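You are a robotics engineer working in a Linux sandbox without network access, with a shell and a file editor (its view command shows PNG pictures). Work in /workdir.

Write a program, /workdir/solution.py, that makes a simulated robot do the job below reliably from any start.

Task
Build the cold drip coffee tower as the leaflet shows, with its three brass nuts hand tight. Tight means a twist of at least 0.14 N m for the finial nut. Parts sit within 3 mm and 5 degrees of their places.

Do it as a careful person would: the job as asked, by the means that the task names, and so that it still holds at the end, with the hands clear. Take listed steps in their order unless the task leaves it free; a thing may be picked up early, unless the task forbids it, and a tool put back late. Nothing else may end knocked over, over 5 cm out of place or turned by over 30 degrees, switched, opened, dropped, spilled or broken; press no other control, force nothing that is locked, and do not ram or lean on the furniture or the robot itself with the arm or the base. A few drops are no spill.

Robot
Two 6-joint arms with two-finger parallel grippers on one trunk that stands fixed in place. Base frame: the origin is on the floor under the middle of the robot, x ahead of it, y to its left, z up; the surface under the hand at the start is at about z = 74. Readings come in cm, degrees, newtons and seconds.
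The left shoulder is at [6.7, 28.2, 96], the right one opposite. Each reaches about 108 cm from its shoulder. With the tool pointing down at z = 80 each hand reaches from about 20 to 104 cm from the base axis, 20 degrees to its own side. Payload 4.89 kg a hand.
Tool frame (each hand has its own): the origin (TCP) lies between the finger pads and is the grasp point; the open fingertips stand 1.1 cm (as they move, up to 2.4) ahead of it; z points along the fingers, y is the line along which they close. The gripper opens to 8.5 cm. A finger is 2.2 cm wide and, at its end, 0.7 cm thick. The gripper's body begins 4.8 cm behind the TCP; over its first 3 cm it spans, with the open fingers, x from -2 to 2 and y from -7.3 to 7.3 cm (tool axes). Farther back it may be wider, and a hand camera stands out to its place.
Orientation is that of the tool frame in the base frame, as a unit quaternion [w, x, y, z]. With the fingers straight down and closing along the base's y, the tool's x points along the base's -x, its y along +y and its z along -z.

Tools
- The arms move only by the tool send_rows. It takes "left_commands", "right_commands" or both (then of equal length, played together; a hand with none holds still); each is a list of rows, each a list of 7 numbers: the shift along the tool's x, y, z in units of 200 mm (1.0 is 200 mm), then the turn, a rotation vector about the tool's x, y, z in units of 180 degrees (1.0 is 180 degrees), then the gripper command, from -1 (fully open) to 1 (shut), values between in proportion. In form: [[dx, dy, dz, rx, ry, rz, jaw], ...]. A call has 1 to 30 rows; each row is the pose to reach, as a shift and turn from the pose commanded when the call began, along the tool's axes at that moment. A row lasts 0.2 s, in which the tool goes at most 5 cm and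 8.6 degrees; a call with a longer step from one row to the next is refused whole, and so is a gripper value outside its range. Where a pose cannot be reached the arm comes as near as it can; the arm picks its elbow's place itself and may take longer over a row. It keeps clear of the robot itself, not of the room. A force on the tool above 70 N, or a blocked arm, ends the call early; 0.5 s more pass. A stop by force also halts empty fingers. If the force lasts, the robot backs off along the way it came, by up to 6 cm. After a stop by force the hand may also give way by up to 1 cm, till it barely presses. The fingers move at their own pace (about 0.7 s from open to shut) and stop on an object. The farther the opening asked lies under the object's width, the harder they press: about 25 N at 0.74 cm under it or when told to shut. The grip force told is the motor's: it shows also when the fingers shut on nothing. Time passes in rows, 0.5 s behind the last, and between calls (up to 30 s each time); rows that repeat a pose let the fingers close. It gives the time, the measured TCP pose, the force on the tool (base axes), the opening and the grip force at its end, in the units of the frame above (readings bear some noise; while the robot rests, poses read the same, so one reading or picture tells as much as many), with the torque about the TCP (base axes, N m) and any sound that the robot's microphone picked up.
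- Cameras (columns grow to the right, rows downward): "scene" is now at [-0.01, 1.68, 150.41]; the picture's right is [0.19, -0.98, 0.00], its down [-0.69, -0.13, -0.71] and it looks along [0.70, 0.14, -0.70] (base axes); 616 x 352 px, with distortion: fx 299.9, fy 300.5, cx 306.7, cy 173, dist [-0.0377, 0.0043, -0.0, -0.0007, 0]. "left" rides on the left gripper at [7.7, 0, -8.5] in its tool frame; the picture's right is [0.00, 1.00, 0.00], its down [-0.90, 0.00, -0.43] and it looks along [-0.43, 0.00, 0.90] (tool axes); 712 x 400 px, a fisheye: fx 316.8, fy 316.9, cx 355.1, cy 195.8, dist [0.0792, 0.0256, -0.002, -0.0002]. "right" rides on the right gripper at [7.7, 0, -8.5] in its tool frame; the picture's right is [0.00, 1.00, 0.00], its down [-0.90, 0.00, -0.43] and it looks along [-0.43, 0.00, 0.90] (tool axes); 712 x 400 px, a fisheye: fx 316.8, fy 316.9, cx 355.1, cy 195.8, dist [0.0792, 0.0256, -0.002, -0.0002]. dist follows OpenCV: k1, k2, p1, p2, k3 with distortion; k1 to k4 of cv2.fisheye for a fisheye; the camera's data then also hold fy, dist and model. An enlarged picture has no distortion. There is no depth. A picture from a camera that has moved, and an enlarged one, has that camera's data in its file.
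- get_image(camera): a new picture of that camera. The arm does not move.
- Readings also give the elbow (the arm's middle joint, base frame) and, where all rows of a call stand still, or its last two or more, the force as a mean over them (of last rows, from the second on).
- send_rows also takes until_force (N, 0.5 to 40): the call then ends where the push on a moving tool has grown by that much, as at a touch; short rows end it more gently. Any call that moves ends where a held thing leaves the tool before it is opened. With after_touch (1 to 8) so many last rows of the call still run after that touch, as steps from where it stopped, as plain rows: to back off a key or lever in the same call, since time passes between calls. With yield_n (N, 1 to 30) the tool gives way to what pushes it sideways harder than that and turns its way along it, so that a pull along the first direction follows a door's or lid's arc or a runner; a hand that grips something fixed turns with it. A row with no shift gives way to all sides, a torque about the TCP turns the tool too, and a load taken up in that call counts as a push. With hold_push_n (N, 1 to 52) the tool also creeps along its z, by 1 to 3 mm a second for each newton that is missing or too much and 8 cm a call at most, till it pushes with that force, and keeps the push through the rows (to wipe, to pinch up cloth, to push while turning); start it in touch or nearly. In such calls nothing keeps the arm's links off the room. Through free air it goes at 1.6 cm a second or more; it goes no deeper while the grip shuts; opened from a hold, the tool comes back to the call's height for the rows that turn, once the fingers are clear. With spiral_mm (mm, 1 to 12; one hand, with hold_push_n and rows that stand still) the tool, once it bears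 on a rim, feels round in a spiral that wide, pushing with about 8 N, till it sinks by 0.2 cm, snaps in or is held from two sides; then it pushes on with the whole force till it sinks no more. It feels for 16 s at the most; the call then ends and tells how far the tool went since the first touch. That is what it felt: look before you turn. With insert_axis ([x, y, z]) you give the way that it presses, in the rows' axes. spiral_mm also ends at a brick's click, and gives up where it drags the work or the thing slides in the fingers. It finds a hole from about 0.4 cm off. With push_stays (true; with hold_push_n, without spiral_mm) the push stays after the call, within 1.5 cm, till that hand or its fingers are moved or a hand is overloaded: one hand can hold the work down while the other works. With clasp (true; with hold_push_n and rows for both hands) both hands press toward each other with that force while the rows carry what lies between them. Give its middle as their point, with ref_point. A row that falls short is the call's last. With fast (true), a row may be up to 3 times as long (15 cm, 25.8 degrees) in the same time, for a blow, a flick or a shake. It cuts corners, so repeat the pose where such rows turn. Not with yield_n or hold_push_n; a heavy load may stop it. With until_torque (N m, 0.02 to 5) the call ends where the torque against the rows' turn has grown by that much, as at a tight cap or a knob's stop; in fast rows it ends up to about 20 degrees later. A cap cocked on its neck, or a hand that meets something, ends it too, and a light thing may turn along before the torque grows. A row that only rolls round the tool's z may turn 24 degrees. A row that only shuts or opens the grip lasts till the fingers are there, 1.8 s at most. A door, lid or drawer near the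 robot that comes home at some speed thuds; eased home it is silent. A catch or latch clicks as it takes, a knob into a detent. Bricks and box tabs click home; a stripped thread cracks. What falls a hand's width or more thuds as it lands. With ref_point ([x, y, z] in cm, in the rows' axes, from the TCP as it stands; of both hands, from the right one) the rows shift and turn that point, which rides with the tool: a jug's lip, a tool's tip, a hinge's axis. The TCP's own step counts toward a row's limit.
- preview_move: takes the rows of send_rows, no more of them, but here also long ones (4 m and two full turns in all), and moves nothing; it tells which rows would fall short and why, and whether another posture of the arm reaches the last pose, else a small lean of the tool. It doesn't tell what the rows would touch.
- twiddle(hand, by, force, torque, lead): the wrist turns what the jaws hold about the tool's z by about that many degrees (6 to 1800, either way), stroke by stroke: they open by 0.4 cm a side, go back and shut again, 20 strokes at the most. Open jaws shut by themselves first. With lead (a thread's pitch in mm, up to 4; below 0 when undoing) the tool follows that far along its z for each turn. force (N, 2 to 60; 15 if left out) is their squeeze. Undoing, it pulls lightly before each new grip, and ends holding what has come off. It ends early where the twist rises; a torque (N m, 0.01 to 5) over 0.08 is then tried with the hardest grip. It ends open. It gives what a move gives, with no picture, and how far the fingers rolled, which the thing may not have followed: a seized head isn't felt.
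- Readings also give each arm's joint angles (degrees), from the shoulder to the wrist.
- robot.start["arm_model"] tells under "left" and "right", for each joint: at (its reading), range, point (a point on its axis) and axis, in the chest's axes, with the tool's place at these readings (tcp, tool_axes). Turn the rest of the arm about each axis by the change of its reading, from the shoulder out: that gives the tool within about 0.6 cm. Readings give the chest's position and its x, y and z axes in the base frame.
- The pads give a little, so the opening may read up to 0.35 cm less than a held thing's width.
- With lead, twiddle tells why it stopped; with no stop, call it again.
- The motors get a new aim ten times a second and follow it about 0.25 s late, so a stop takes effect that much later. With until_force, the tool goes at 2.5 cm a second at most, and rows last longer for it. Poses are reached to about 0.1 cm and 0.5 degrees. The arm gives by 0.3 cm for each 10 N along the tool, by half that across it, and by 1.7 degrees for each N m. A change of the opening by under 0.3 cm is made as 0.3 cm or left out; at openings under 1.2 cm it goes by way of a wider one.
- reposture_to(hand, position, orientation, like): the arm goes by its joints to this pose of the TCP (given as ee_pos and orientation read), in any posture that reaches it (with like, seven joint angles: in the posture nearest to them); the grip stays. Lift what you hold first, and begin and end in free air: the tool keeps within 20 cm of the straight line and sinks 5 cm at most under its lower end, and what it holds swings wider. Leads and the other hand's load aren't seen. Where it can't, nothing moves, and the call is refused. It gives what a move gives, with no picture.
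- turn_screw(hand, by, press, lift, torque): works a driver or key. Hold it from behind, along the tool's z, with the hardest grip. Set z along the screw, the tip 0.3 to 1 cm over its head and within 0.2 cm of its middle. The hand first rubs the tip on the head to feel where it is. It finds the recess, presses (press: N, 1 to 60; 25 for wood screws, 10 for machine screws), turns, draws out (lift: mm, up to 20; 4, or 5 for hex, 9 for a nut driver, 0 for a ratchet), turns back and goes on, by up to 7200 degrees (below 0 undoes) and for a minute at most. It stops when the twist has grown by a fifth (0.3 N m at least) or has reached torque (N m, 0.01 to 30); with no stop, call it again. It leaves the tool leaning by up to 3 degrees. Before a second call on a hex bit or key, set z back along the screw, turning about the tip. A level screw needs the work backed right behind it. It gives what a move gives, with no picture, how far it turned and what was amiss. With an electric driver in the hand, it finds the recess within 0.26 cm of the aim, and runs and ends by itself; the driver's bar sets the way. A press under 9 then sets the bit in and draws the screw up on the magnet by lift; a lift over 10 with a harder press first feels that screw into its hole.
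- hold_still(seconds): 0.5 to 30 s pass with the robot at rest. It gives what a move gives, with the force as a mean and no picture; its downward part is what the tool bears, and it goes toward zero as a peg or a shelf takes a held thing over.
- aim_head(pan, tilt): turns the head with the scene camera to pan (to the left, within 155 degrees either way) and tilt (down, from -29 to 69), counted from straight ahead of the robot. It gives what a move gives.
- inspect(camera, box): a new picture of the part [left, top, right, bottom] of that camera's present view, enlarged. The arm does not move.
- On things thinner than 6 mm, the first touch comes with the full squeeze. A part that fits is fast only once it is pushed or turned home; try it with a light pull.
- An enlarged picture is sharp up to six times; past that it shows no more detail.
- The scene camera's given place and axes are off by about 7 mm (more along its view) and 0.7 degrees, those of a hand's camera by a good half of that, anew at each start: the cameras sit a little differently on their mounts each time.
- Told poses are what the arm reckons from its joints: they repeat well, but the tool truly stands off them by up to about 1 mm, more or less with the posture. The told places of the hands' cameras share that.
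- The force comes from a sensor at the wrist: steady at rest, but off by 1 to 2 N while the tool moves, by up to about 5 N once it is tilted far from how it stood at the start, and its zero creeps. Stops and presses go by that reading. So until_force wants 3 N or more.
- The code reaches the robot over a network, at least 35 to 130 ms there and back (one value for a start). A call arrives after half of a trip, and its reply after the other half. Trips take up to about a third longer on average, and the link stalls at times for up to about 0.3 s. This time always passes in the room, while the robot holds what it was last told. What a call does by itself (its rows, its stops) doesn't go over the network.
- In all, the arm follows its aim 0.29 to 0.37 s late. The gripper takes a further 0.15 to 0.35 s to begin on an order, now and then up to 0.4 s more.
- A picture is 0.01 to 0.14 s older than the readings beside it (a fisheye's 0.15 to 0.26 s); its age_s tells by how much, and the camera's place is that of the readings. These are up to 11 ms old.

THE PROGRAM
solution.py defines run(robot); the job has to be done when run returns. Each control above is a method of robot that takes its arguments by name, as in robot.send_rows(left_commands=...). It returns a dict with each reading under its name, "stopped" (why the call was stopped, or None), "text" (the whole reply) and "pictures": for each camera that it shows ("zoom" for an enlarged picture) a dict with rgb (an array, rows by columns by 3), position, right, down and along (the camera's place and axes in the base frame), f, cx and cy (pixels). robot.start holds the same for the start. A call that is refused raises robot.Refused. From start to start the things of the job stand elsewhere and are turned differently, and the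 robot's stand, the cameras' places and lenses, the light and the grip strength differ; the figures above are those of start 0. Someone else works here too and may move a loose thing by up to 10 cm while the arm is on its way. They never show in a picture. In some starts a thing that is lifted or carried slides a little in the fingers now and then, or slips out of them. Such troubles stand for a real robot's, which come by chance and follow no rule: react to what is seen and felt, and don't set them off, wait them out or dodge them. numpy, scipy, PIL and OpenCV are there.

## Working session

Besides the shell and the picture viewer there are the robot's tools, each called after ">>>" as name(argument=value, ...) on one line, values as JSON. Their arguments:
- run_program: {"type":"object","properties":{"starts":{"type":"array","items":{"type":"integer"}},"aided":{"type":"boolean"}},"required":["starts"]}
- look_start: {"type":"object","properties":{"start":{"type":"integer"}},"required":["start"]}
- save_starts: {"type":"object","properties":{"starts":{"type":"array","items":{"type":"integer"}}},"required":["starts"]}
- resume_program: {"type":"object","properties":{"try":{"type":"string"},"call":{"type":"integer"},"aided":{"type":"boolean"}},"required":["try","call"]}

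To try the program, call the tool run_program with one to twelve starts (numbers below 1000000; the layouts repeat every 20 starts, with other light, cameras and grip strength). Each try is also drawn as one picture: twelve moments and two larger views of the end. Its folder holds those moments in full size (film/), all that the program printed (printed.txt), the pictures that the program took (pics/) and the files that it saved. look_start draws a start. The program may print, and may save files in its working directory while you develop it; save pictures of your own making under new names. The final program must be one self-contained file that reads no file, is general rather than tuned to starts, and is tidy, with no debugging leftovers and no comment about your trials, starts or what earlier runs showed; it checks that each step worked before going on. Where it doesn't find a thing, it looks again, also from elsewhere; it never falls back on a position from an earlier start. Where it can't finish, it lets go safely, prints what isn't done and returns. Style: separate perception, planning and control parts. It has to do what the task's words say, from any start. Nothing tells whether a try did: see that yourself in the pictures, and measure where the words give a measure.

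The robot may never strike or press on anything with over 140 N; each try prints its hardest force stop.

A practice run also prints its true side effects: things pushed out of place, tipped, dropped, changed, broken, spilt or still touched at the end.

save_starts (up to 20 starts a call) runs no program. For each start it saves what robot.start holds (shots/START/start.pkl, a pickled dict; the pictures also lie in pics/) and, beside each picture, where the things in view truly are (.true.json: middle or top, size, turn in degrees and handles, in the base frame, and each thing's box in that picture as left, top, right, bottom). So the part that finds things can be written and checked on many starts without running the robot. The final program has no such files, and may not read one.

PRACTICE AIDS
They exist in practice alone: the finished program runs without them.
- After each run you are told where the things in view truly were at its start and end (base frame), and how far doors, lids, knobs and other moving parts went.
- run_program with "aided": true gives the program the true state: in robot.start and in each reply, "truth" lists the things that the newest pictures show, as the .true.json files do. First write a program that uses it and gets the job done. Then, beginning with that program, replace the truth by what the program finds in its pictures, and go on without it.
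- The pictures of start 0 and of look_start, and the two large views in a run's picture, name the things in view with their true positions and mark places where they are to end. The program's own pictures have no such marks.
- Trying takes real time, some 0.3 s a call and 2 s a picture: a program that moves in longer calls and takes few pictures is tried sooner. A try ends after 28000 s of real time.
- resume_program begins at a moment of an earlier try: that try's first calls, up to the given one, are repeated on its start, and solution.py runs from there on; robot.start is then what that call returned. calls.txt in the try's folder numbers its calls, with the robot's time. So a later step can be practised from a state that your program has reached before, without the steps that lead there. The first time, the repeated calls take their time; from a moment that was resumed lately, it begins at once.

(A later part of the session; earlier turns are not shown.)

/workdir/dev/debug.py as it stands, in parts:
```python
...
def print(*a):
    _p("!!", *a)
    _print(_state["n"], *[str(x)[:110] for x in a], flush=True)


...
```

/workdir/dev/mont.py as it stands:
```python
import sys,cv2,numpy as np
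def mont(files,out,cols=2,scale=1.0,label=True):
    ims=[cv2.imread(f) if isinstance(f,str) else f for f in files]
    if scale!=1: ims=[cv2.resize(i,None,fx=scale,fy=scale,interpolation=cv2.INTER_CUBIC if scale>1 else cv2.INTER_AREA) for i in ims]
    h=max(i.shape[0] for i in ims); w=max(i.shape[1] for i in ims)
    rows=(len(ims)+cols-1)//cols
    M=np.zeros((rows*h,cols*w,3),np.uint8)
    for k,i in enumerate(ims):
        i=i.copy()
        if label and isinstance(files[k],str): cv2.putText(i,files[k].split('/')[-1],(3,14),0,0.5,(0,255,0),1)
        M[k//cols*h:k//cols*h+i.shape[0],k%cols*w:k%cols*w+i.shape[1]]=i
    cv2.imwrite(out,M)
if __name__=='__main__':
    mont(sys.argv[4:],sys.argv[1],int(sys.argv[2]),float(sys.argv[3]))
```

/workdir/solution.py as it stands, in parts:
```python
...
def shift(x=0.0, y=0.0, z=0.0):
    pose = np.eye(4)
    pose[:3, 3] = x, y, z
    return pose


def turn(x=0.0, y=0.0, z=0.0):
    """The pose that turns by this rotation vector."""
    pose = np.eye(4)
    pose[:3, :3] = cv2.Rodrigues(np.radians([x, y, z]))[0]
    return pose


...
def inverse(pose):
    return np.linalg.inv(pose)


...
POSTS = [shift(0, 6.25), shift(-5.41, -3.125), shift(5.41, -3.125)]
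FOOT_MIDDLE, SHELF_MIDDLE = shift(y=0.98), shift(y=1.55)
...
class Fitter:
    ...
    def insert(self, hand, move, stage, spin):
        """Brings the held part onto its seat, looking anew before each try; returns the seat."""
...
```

View /tmp/m.png

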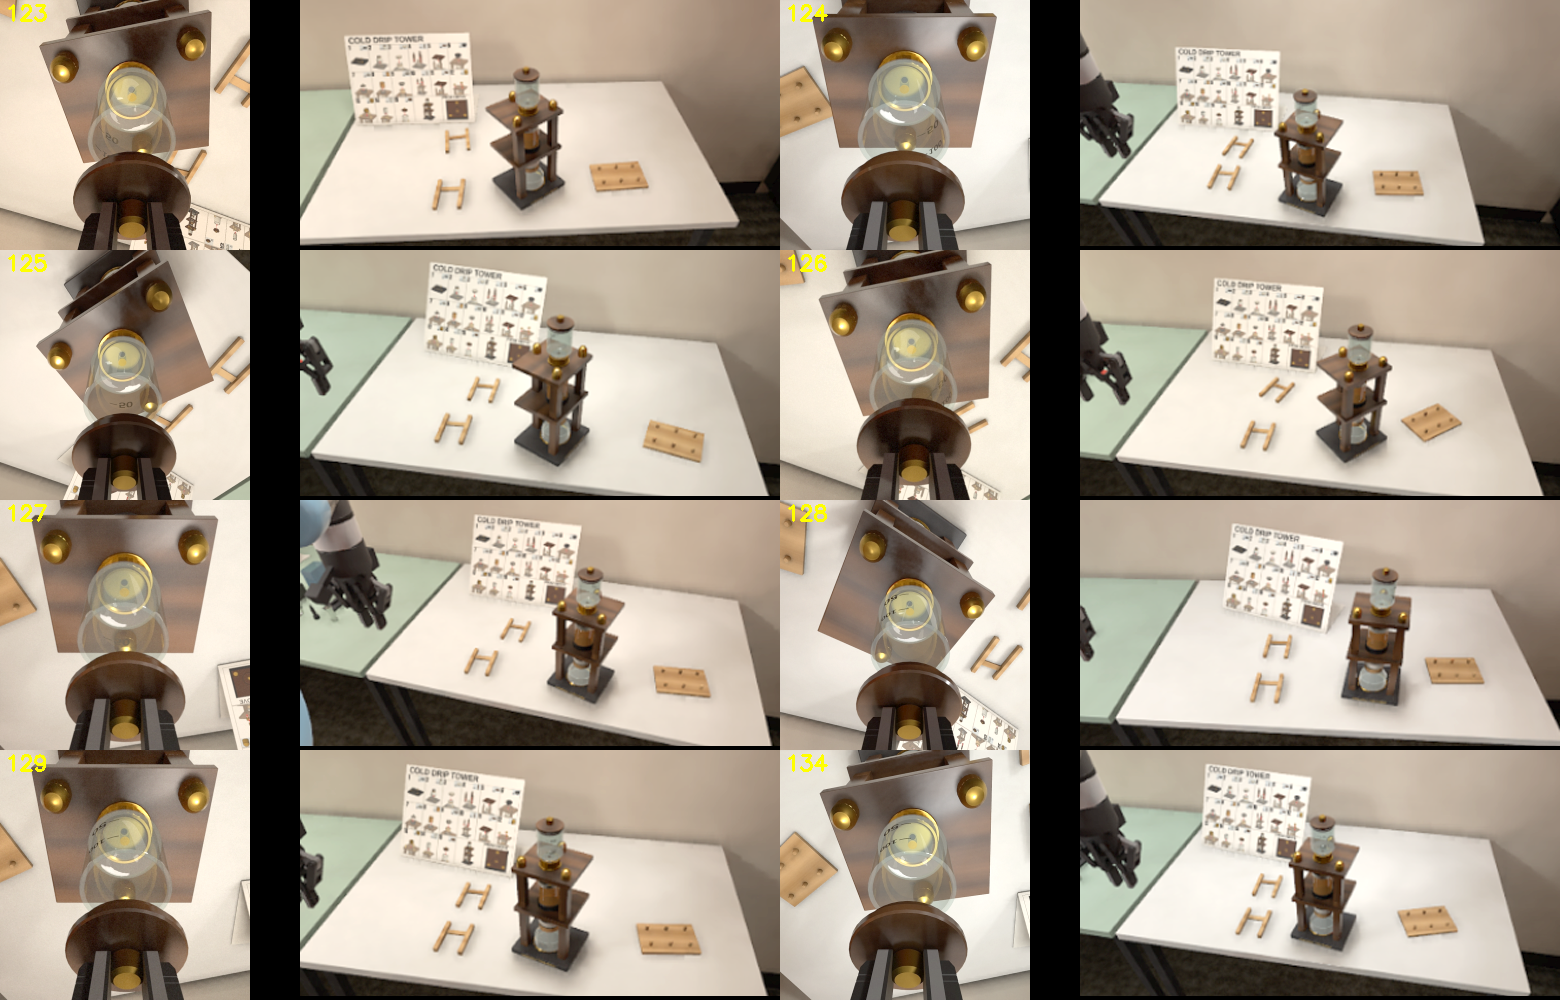

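```bash
cd /workdir; cat > /tmp/a.py <<'E'
import sys; sys.path.insert(0,'/workdir/dev')
from lib import *
# start: foot x y yaw | six columns x y yaw | two shelves x y yaw | round parts x y   (copied from the replies)
D='''113 72.2 20.9 110|77.9 17.2 -70 67.3 19.1 20 74.2 27.3 -160 77.9 17.2 -69 67.2 19.1 -160 74.2 27.3 -69|71.7 20.7 110 71.6 20.7 110|73.2 21.2 73.2 21.2 73.1 21.2 73.1 21.2 73.1 21.1 73.2 21.2 73.0 21.2
115 74.3 8.0 -96|79.6 7.5 -97 69.7 3.1 -95 70.8 13.8 -96 70.8 13.8 -97 69.7 3.1 -96 79.5 7.4 -96|74.9 8.0 -96 74.9 7.9 -96|73.3 8.2 73.2 8.2 73.3 8.1 73.3 8.1 73.4 8.2 73.4 8.2 73.3 8.1
117 74.7 1.5 -49|78.7 5.0 -49 78.7 4.9 -49 68.1 3.0 -48 68.1 3.0 -46 75.0 -5.2 -49 75.0 -5.2 -48|75.1 1.9 -50 75.1 1.9 -50|73.9 .9 73.9 .9 74.0 .9 74.0 .9 73.9 .9 74.0 .9 73.9 .9
118 73.3 -4.1 -99|70.1 1.9 -8 70.1 1.9 -7 68.4 -8.7 82 68.4 -8.7 83 78.5 -4.9 -7 78.5 -4.9 -6|73.9 -4.1 -99 73.9 -4.2 -99|72.4 -3.9 72.3 -3.9 72.3 -3.9 72.3 -3.9 72.3 -3.9 72.2 -4.0 72.3 -3.9
119 74.1 4.0 -16|78.1 -1.4 162 67.8 1.6 161 67.8 1.6 161 78.1 -1.4 162 75.6 9.1 -16 75.6 9.1 -15|74.3 4.6 -16 74.3 4.6 -16|73.9 3.1 73.8 3.0 73.8 3.1 73.9 3.1 73.9 3.1 73.9 3.1 73.9 3.1
121 72.1 1.5 1|72.0 6.8 1 72.0 6.8 3 66.8 -2.7 -1 77.5 -2.5 1 77.5 -2.5 0 66.8 -2.7 0|72.1 2.1 1 72.1 2.1 1|72.1 .5 72.1 .5 72.1 .5 72.0 .6 72.1 .5 72.1 .6 72.1 .5
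122 74.0 6.2 -105|68.7 2.0 74 71.4 12.4 -14 71.4 12.4 76 79.1 4.8 -12 79.1 4.8 -103 68.7 2.0 74|74.6 6.0 -105 74.6 6.0 -105|73.1 6.4 73.1 6.4 73.0 6.4 73.0 6.5 73.0 6.5 72.9 6.5 73.1 6.4
130 74.9 1.5 95|69.6 1.1 -175 69.6 1.1 -174 79.5 -3.5 -84 78.4 7.3 -176 78.5 7.3 4 79.5 -3.4 6|74.3 1.4 95 74.3 1.5 95|75.8 1.6 75.7 1.6 75.8 1.6 75.9 1.5 75.9 1.6 75.8 1.6 75.9 1.7
123 75.4 0.2 -54|79.6 3.3 -54 79.6 3.3 -54 68.9 2.1 -54 68.9 2.1 -55 75.2 -6.6 -56 75.2 -6.6 -55|75.8 .5 -54 75.8 .5 -54|74.6 -.4 74.6 -.4 74.5 -.4 74.6 -.3 74.5 -.3 74.5 -.3 74.6 -.4
124 70.3 15.0 -107|75.4 13.4 -105 75.3 13.4 -14 64.8 11.0 -109 64.8 10.9 -110 67.9 21.3 -17 67.9 21.3 -16|70.9 14.8 -107 70.9 14.7 -107|69.4 15.2 69.4 15.1 69.3 15.3 69.3 15.2 69.3 15.3 69.2 15.3 69.4 15.1
125 73.6 8.8 -27|76.5 2.7 153 66.9 7.7 154 66.9 7.6 153 76.5 2.7 156 76.0 13.5 -27 76.0 13.5 -26|73.9 9.4 -27 73.9 9.3 -28|73.2 7.9 73.2 7.9 73.2 8.0 73.2 7.9 73.2 8.0 73.1 7.9 73.2 8.0
126 75.5 5.2 -46|76.2 -1.5 -46 79.3 8.9 -44 68.8 6.3 -44 68.8 6.3 -44 79.3 8.9 -45 76.2 -1.5 -44|75.9 5.7 -47 75.9 5.7 -46|74.7 4.5 74.7 4.5 74.7 4.6 74.7 4.6 74.7 4.6 74.7 4.6 74.8 4.5
127 73.4 11.0 -105|78.5 9.7 -105 70.9 17.3 -103 70.9 17.3 76 78.5 9.6 -105 68.1 6.9 76 68.1 6.9 77|74.0 10.9 -105 74.0 10.9 -105|72.6 11.2 72.5 11.2 72.5 11.3 72.5 11.3 72.5 11.3 72.5 11.3 72.5 11.2
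128 75.6 -7.4 -98|72.3 -1.5 -8 80.9 -8.1 -5 70.9 -12.2 82 70.9 -12.2 84 80.8 -8.1 -8 72.3 -1.5 -7|76.2 -7.5 -98 76.2 -7.4 -98|74.7 -7.3 74.7 -7.2 74.6 -7.3 74.6 -7.3 74.7 -7.2 74.7 -7.3 74.7 -7.3
129 74.6 11.8 -107|72.3 18.2 -106 72.3 18.2 -106 79.6 10.2 -107 79.6 10.2 -107 69.1 7.9 72 69.1 8.0 72|75.1 11.6 -108 75.2 11.6 -107|73.7 12.1 73.6 12.1 73.7 12.1 73.7 12.1 73.7 12.1 73.7 12.2 73.6 12.1
134 71.7 15.4 -100|76.9 14.5 -9 76.9 14.5 -8 68.5 21.3 -10 68.6 21.3 -9 66.7 10.7 79 66.8 10.7 79|72.3 15.2 -100 72.2 15.3 -100|70.7 15.5 70.7 15.5 70.7 15.5 70.7 15.6 70.7 15.6 70.7 15.5 70.7 15.4'''
for line in D.split('\n'):
    f,c,s,r=[np.array(p.split(),float) for p in line.split('|')]
    F=shift(f[1],f[2],0)@turn(z=f[3])@inverse(FOOT_MIDDLE); c=c.reshape(-1,3); s=s.reshape(-1,3); r=r.reshape(-1,2)
    posts=np.array([(F@p)[:2,3] for p in POSTS])
    d=[np.linalg.norm(c[:,None,:2]-posts,axis=-1).min(1).max(),np.linalg.norm(s[:,:2]-(F@SHELF_MIDDLE)[:2,3],axis=1).max(),np.linalg.norm(r-F[:2,3],axis=1).max()]
    print(int(f[0]),'mm cols/shelves/round',(10*np.array(d)).round(1),'deg',np.abs((np.r_[c[:,2],s[:,2]]-f[3]+45)%90-45).max())
E
python /tmp/a.py; md5sum solution.py
```

```text
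113 mm cols/shelves/round [0.9 0.6 1.4] deg 1.0
115 mm cols/shelves/round [0.8 0.7 1.6] deg 1.0
117 mm cols/shelves/round [1.7 0.4 0.7] deg 3.0
118 mm cols/shelves/round [1.  1.  1.4] deg 3.0
119 mm cols/shelves/round [0.8 0.7 0.8] deg 3.0
121 mm cols/shelves/round [0.8 0.3 1.4] deg 2.0
122 mm cols/shelves/round [0.9 0.7 1.6] deg 3.0
130 mm cols/shelves/round [1.4 0.6 1.8] deg 1.0
123 mm cols/shelves/round [0.6 0.7 1.3] deg 2.0
124 mm cols/shelves/round [1.3 1.4 1.9] deg 3.0
125 mm cols/shelves/round [1.  1.  0.9] deg 3.0
126 mm cols/shelves/round [1.1 1.  1.2] deg 2.0
127 mm cols/shelves/round [0.9 0.7 1.6] deg 2.0
128 mm cols/shelves/round [1.2 0.9 0.9] deg 3.0
129 mm cols/shelves/round [1.7 0.6 1.2] deg 1.0
134 mm cols/shelves/round [1.7 1.1 1.7] deg 2.0
db0e5664e55b94e4deeb374de8d56178  solution.py
```

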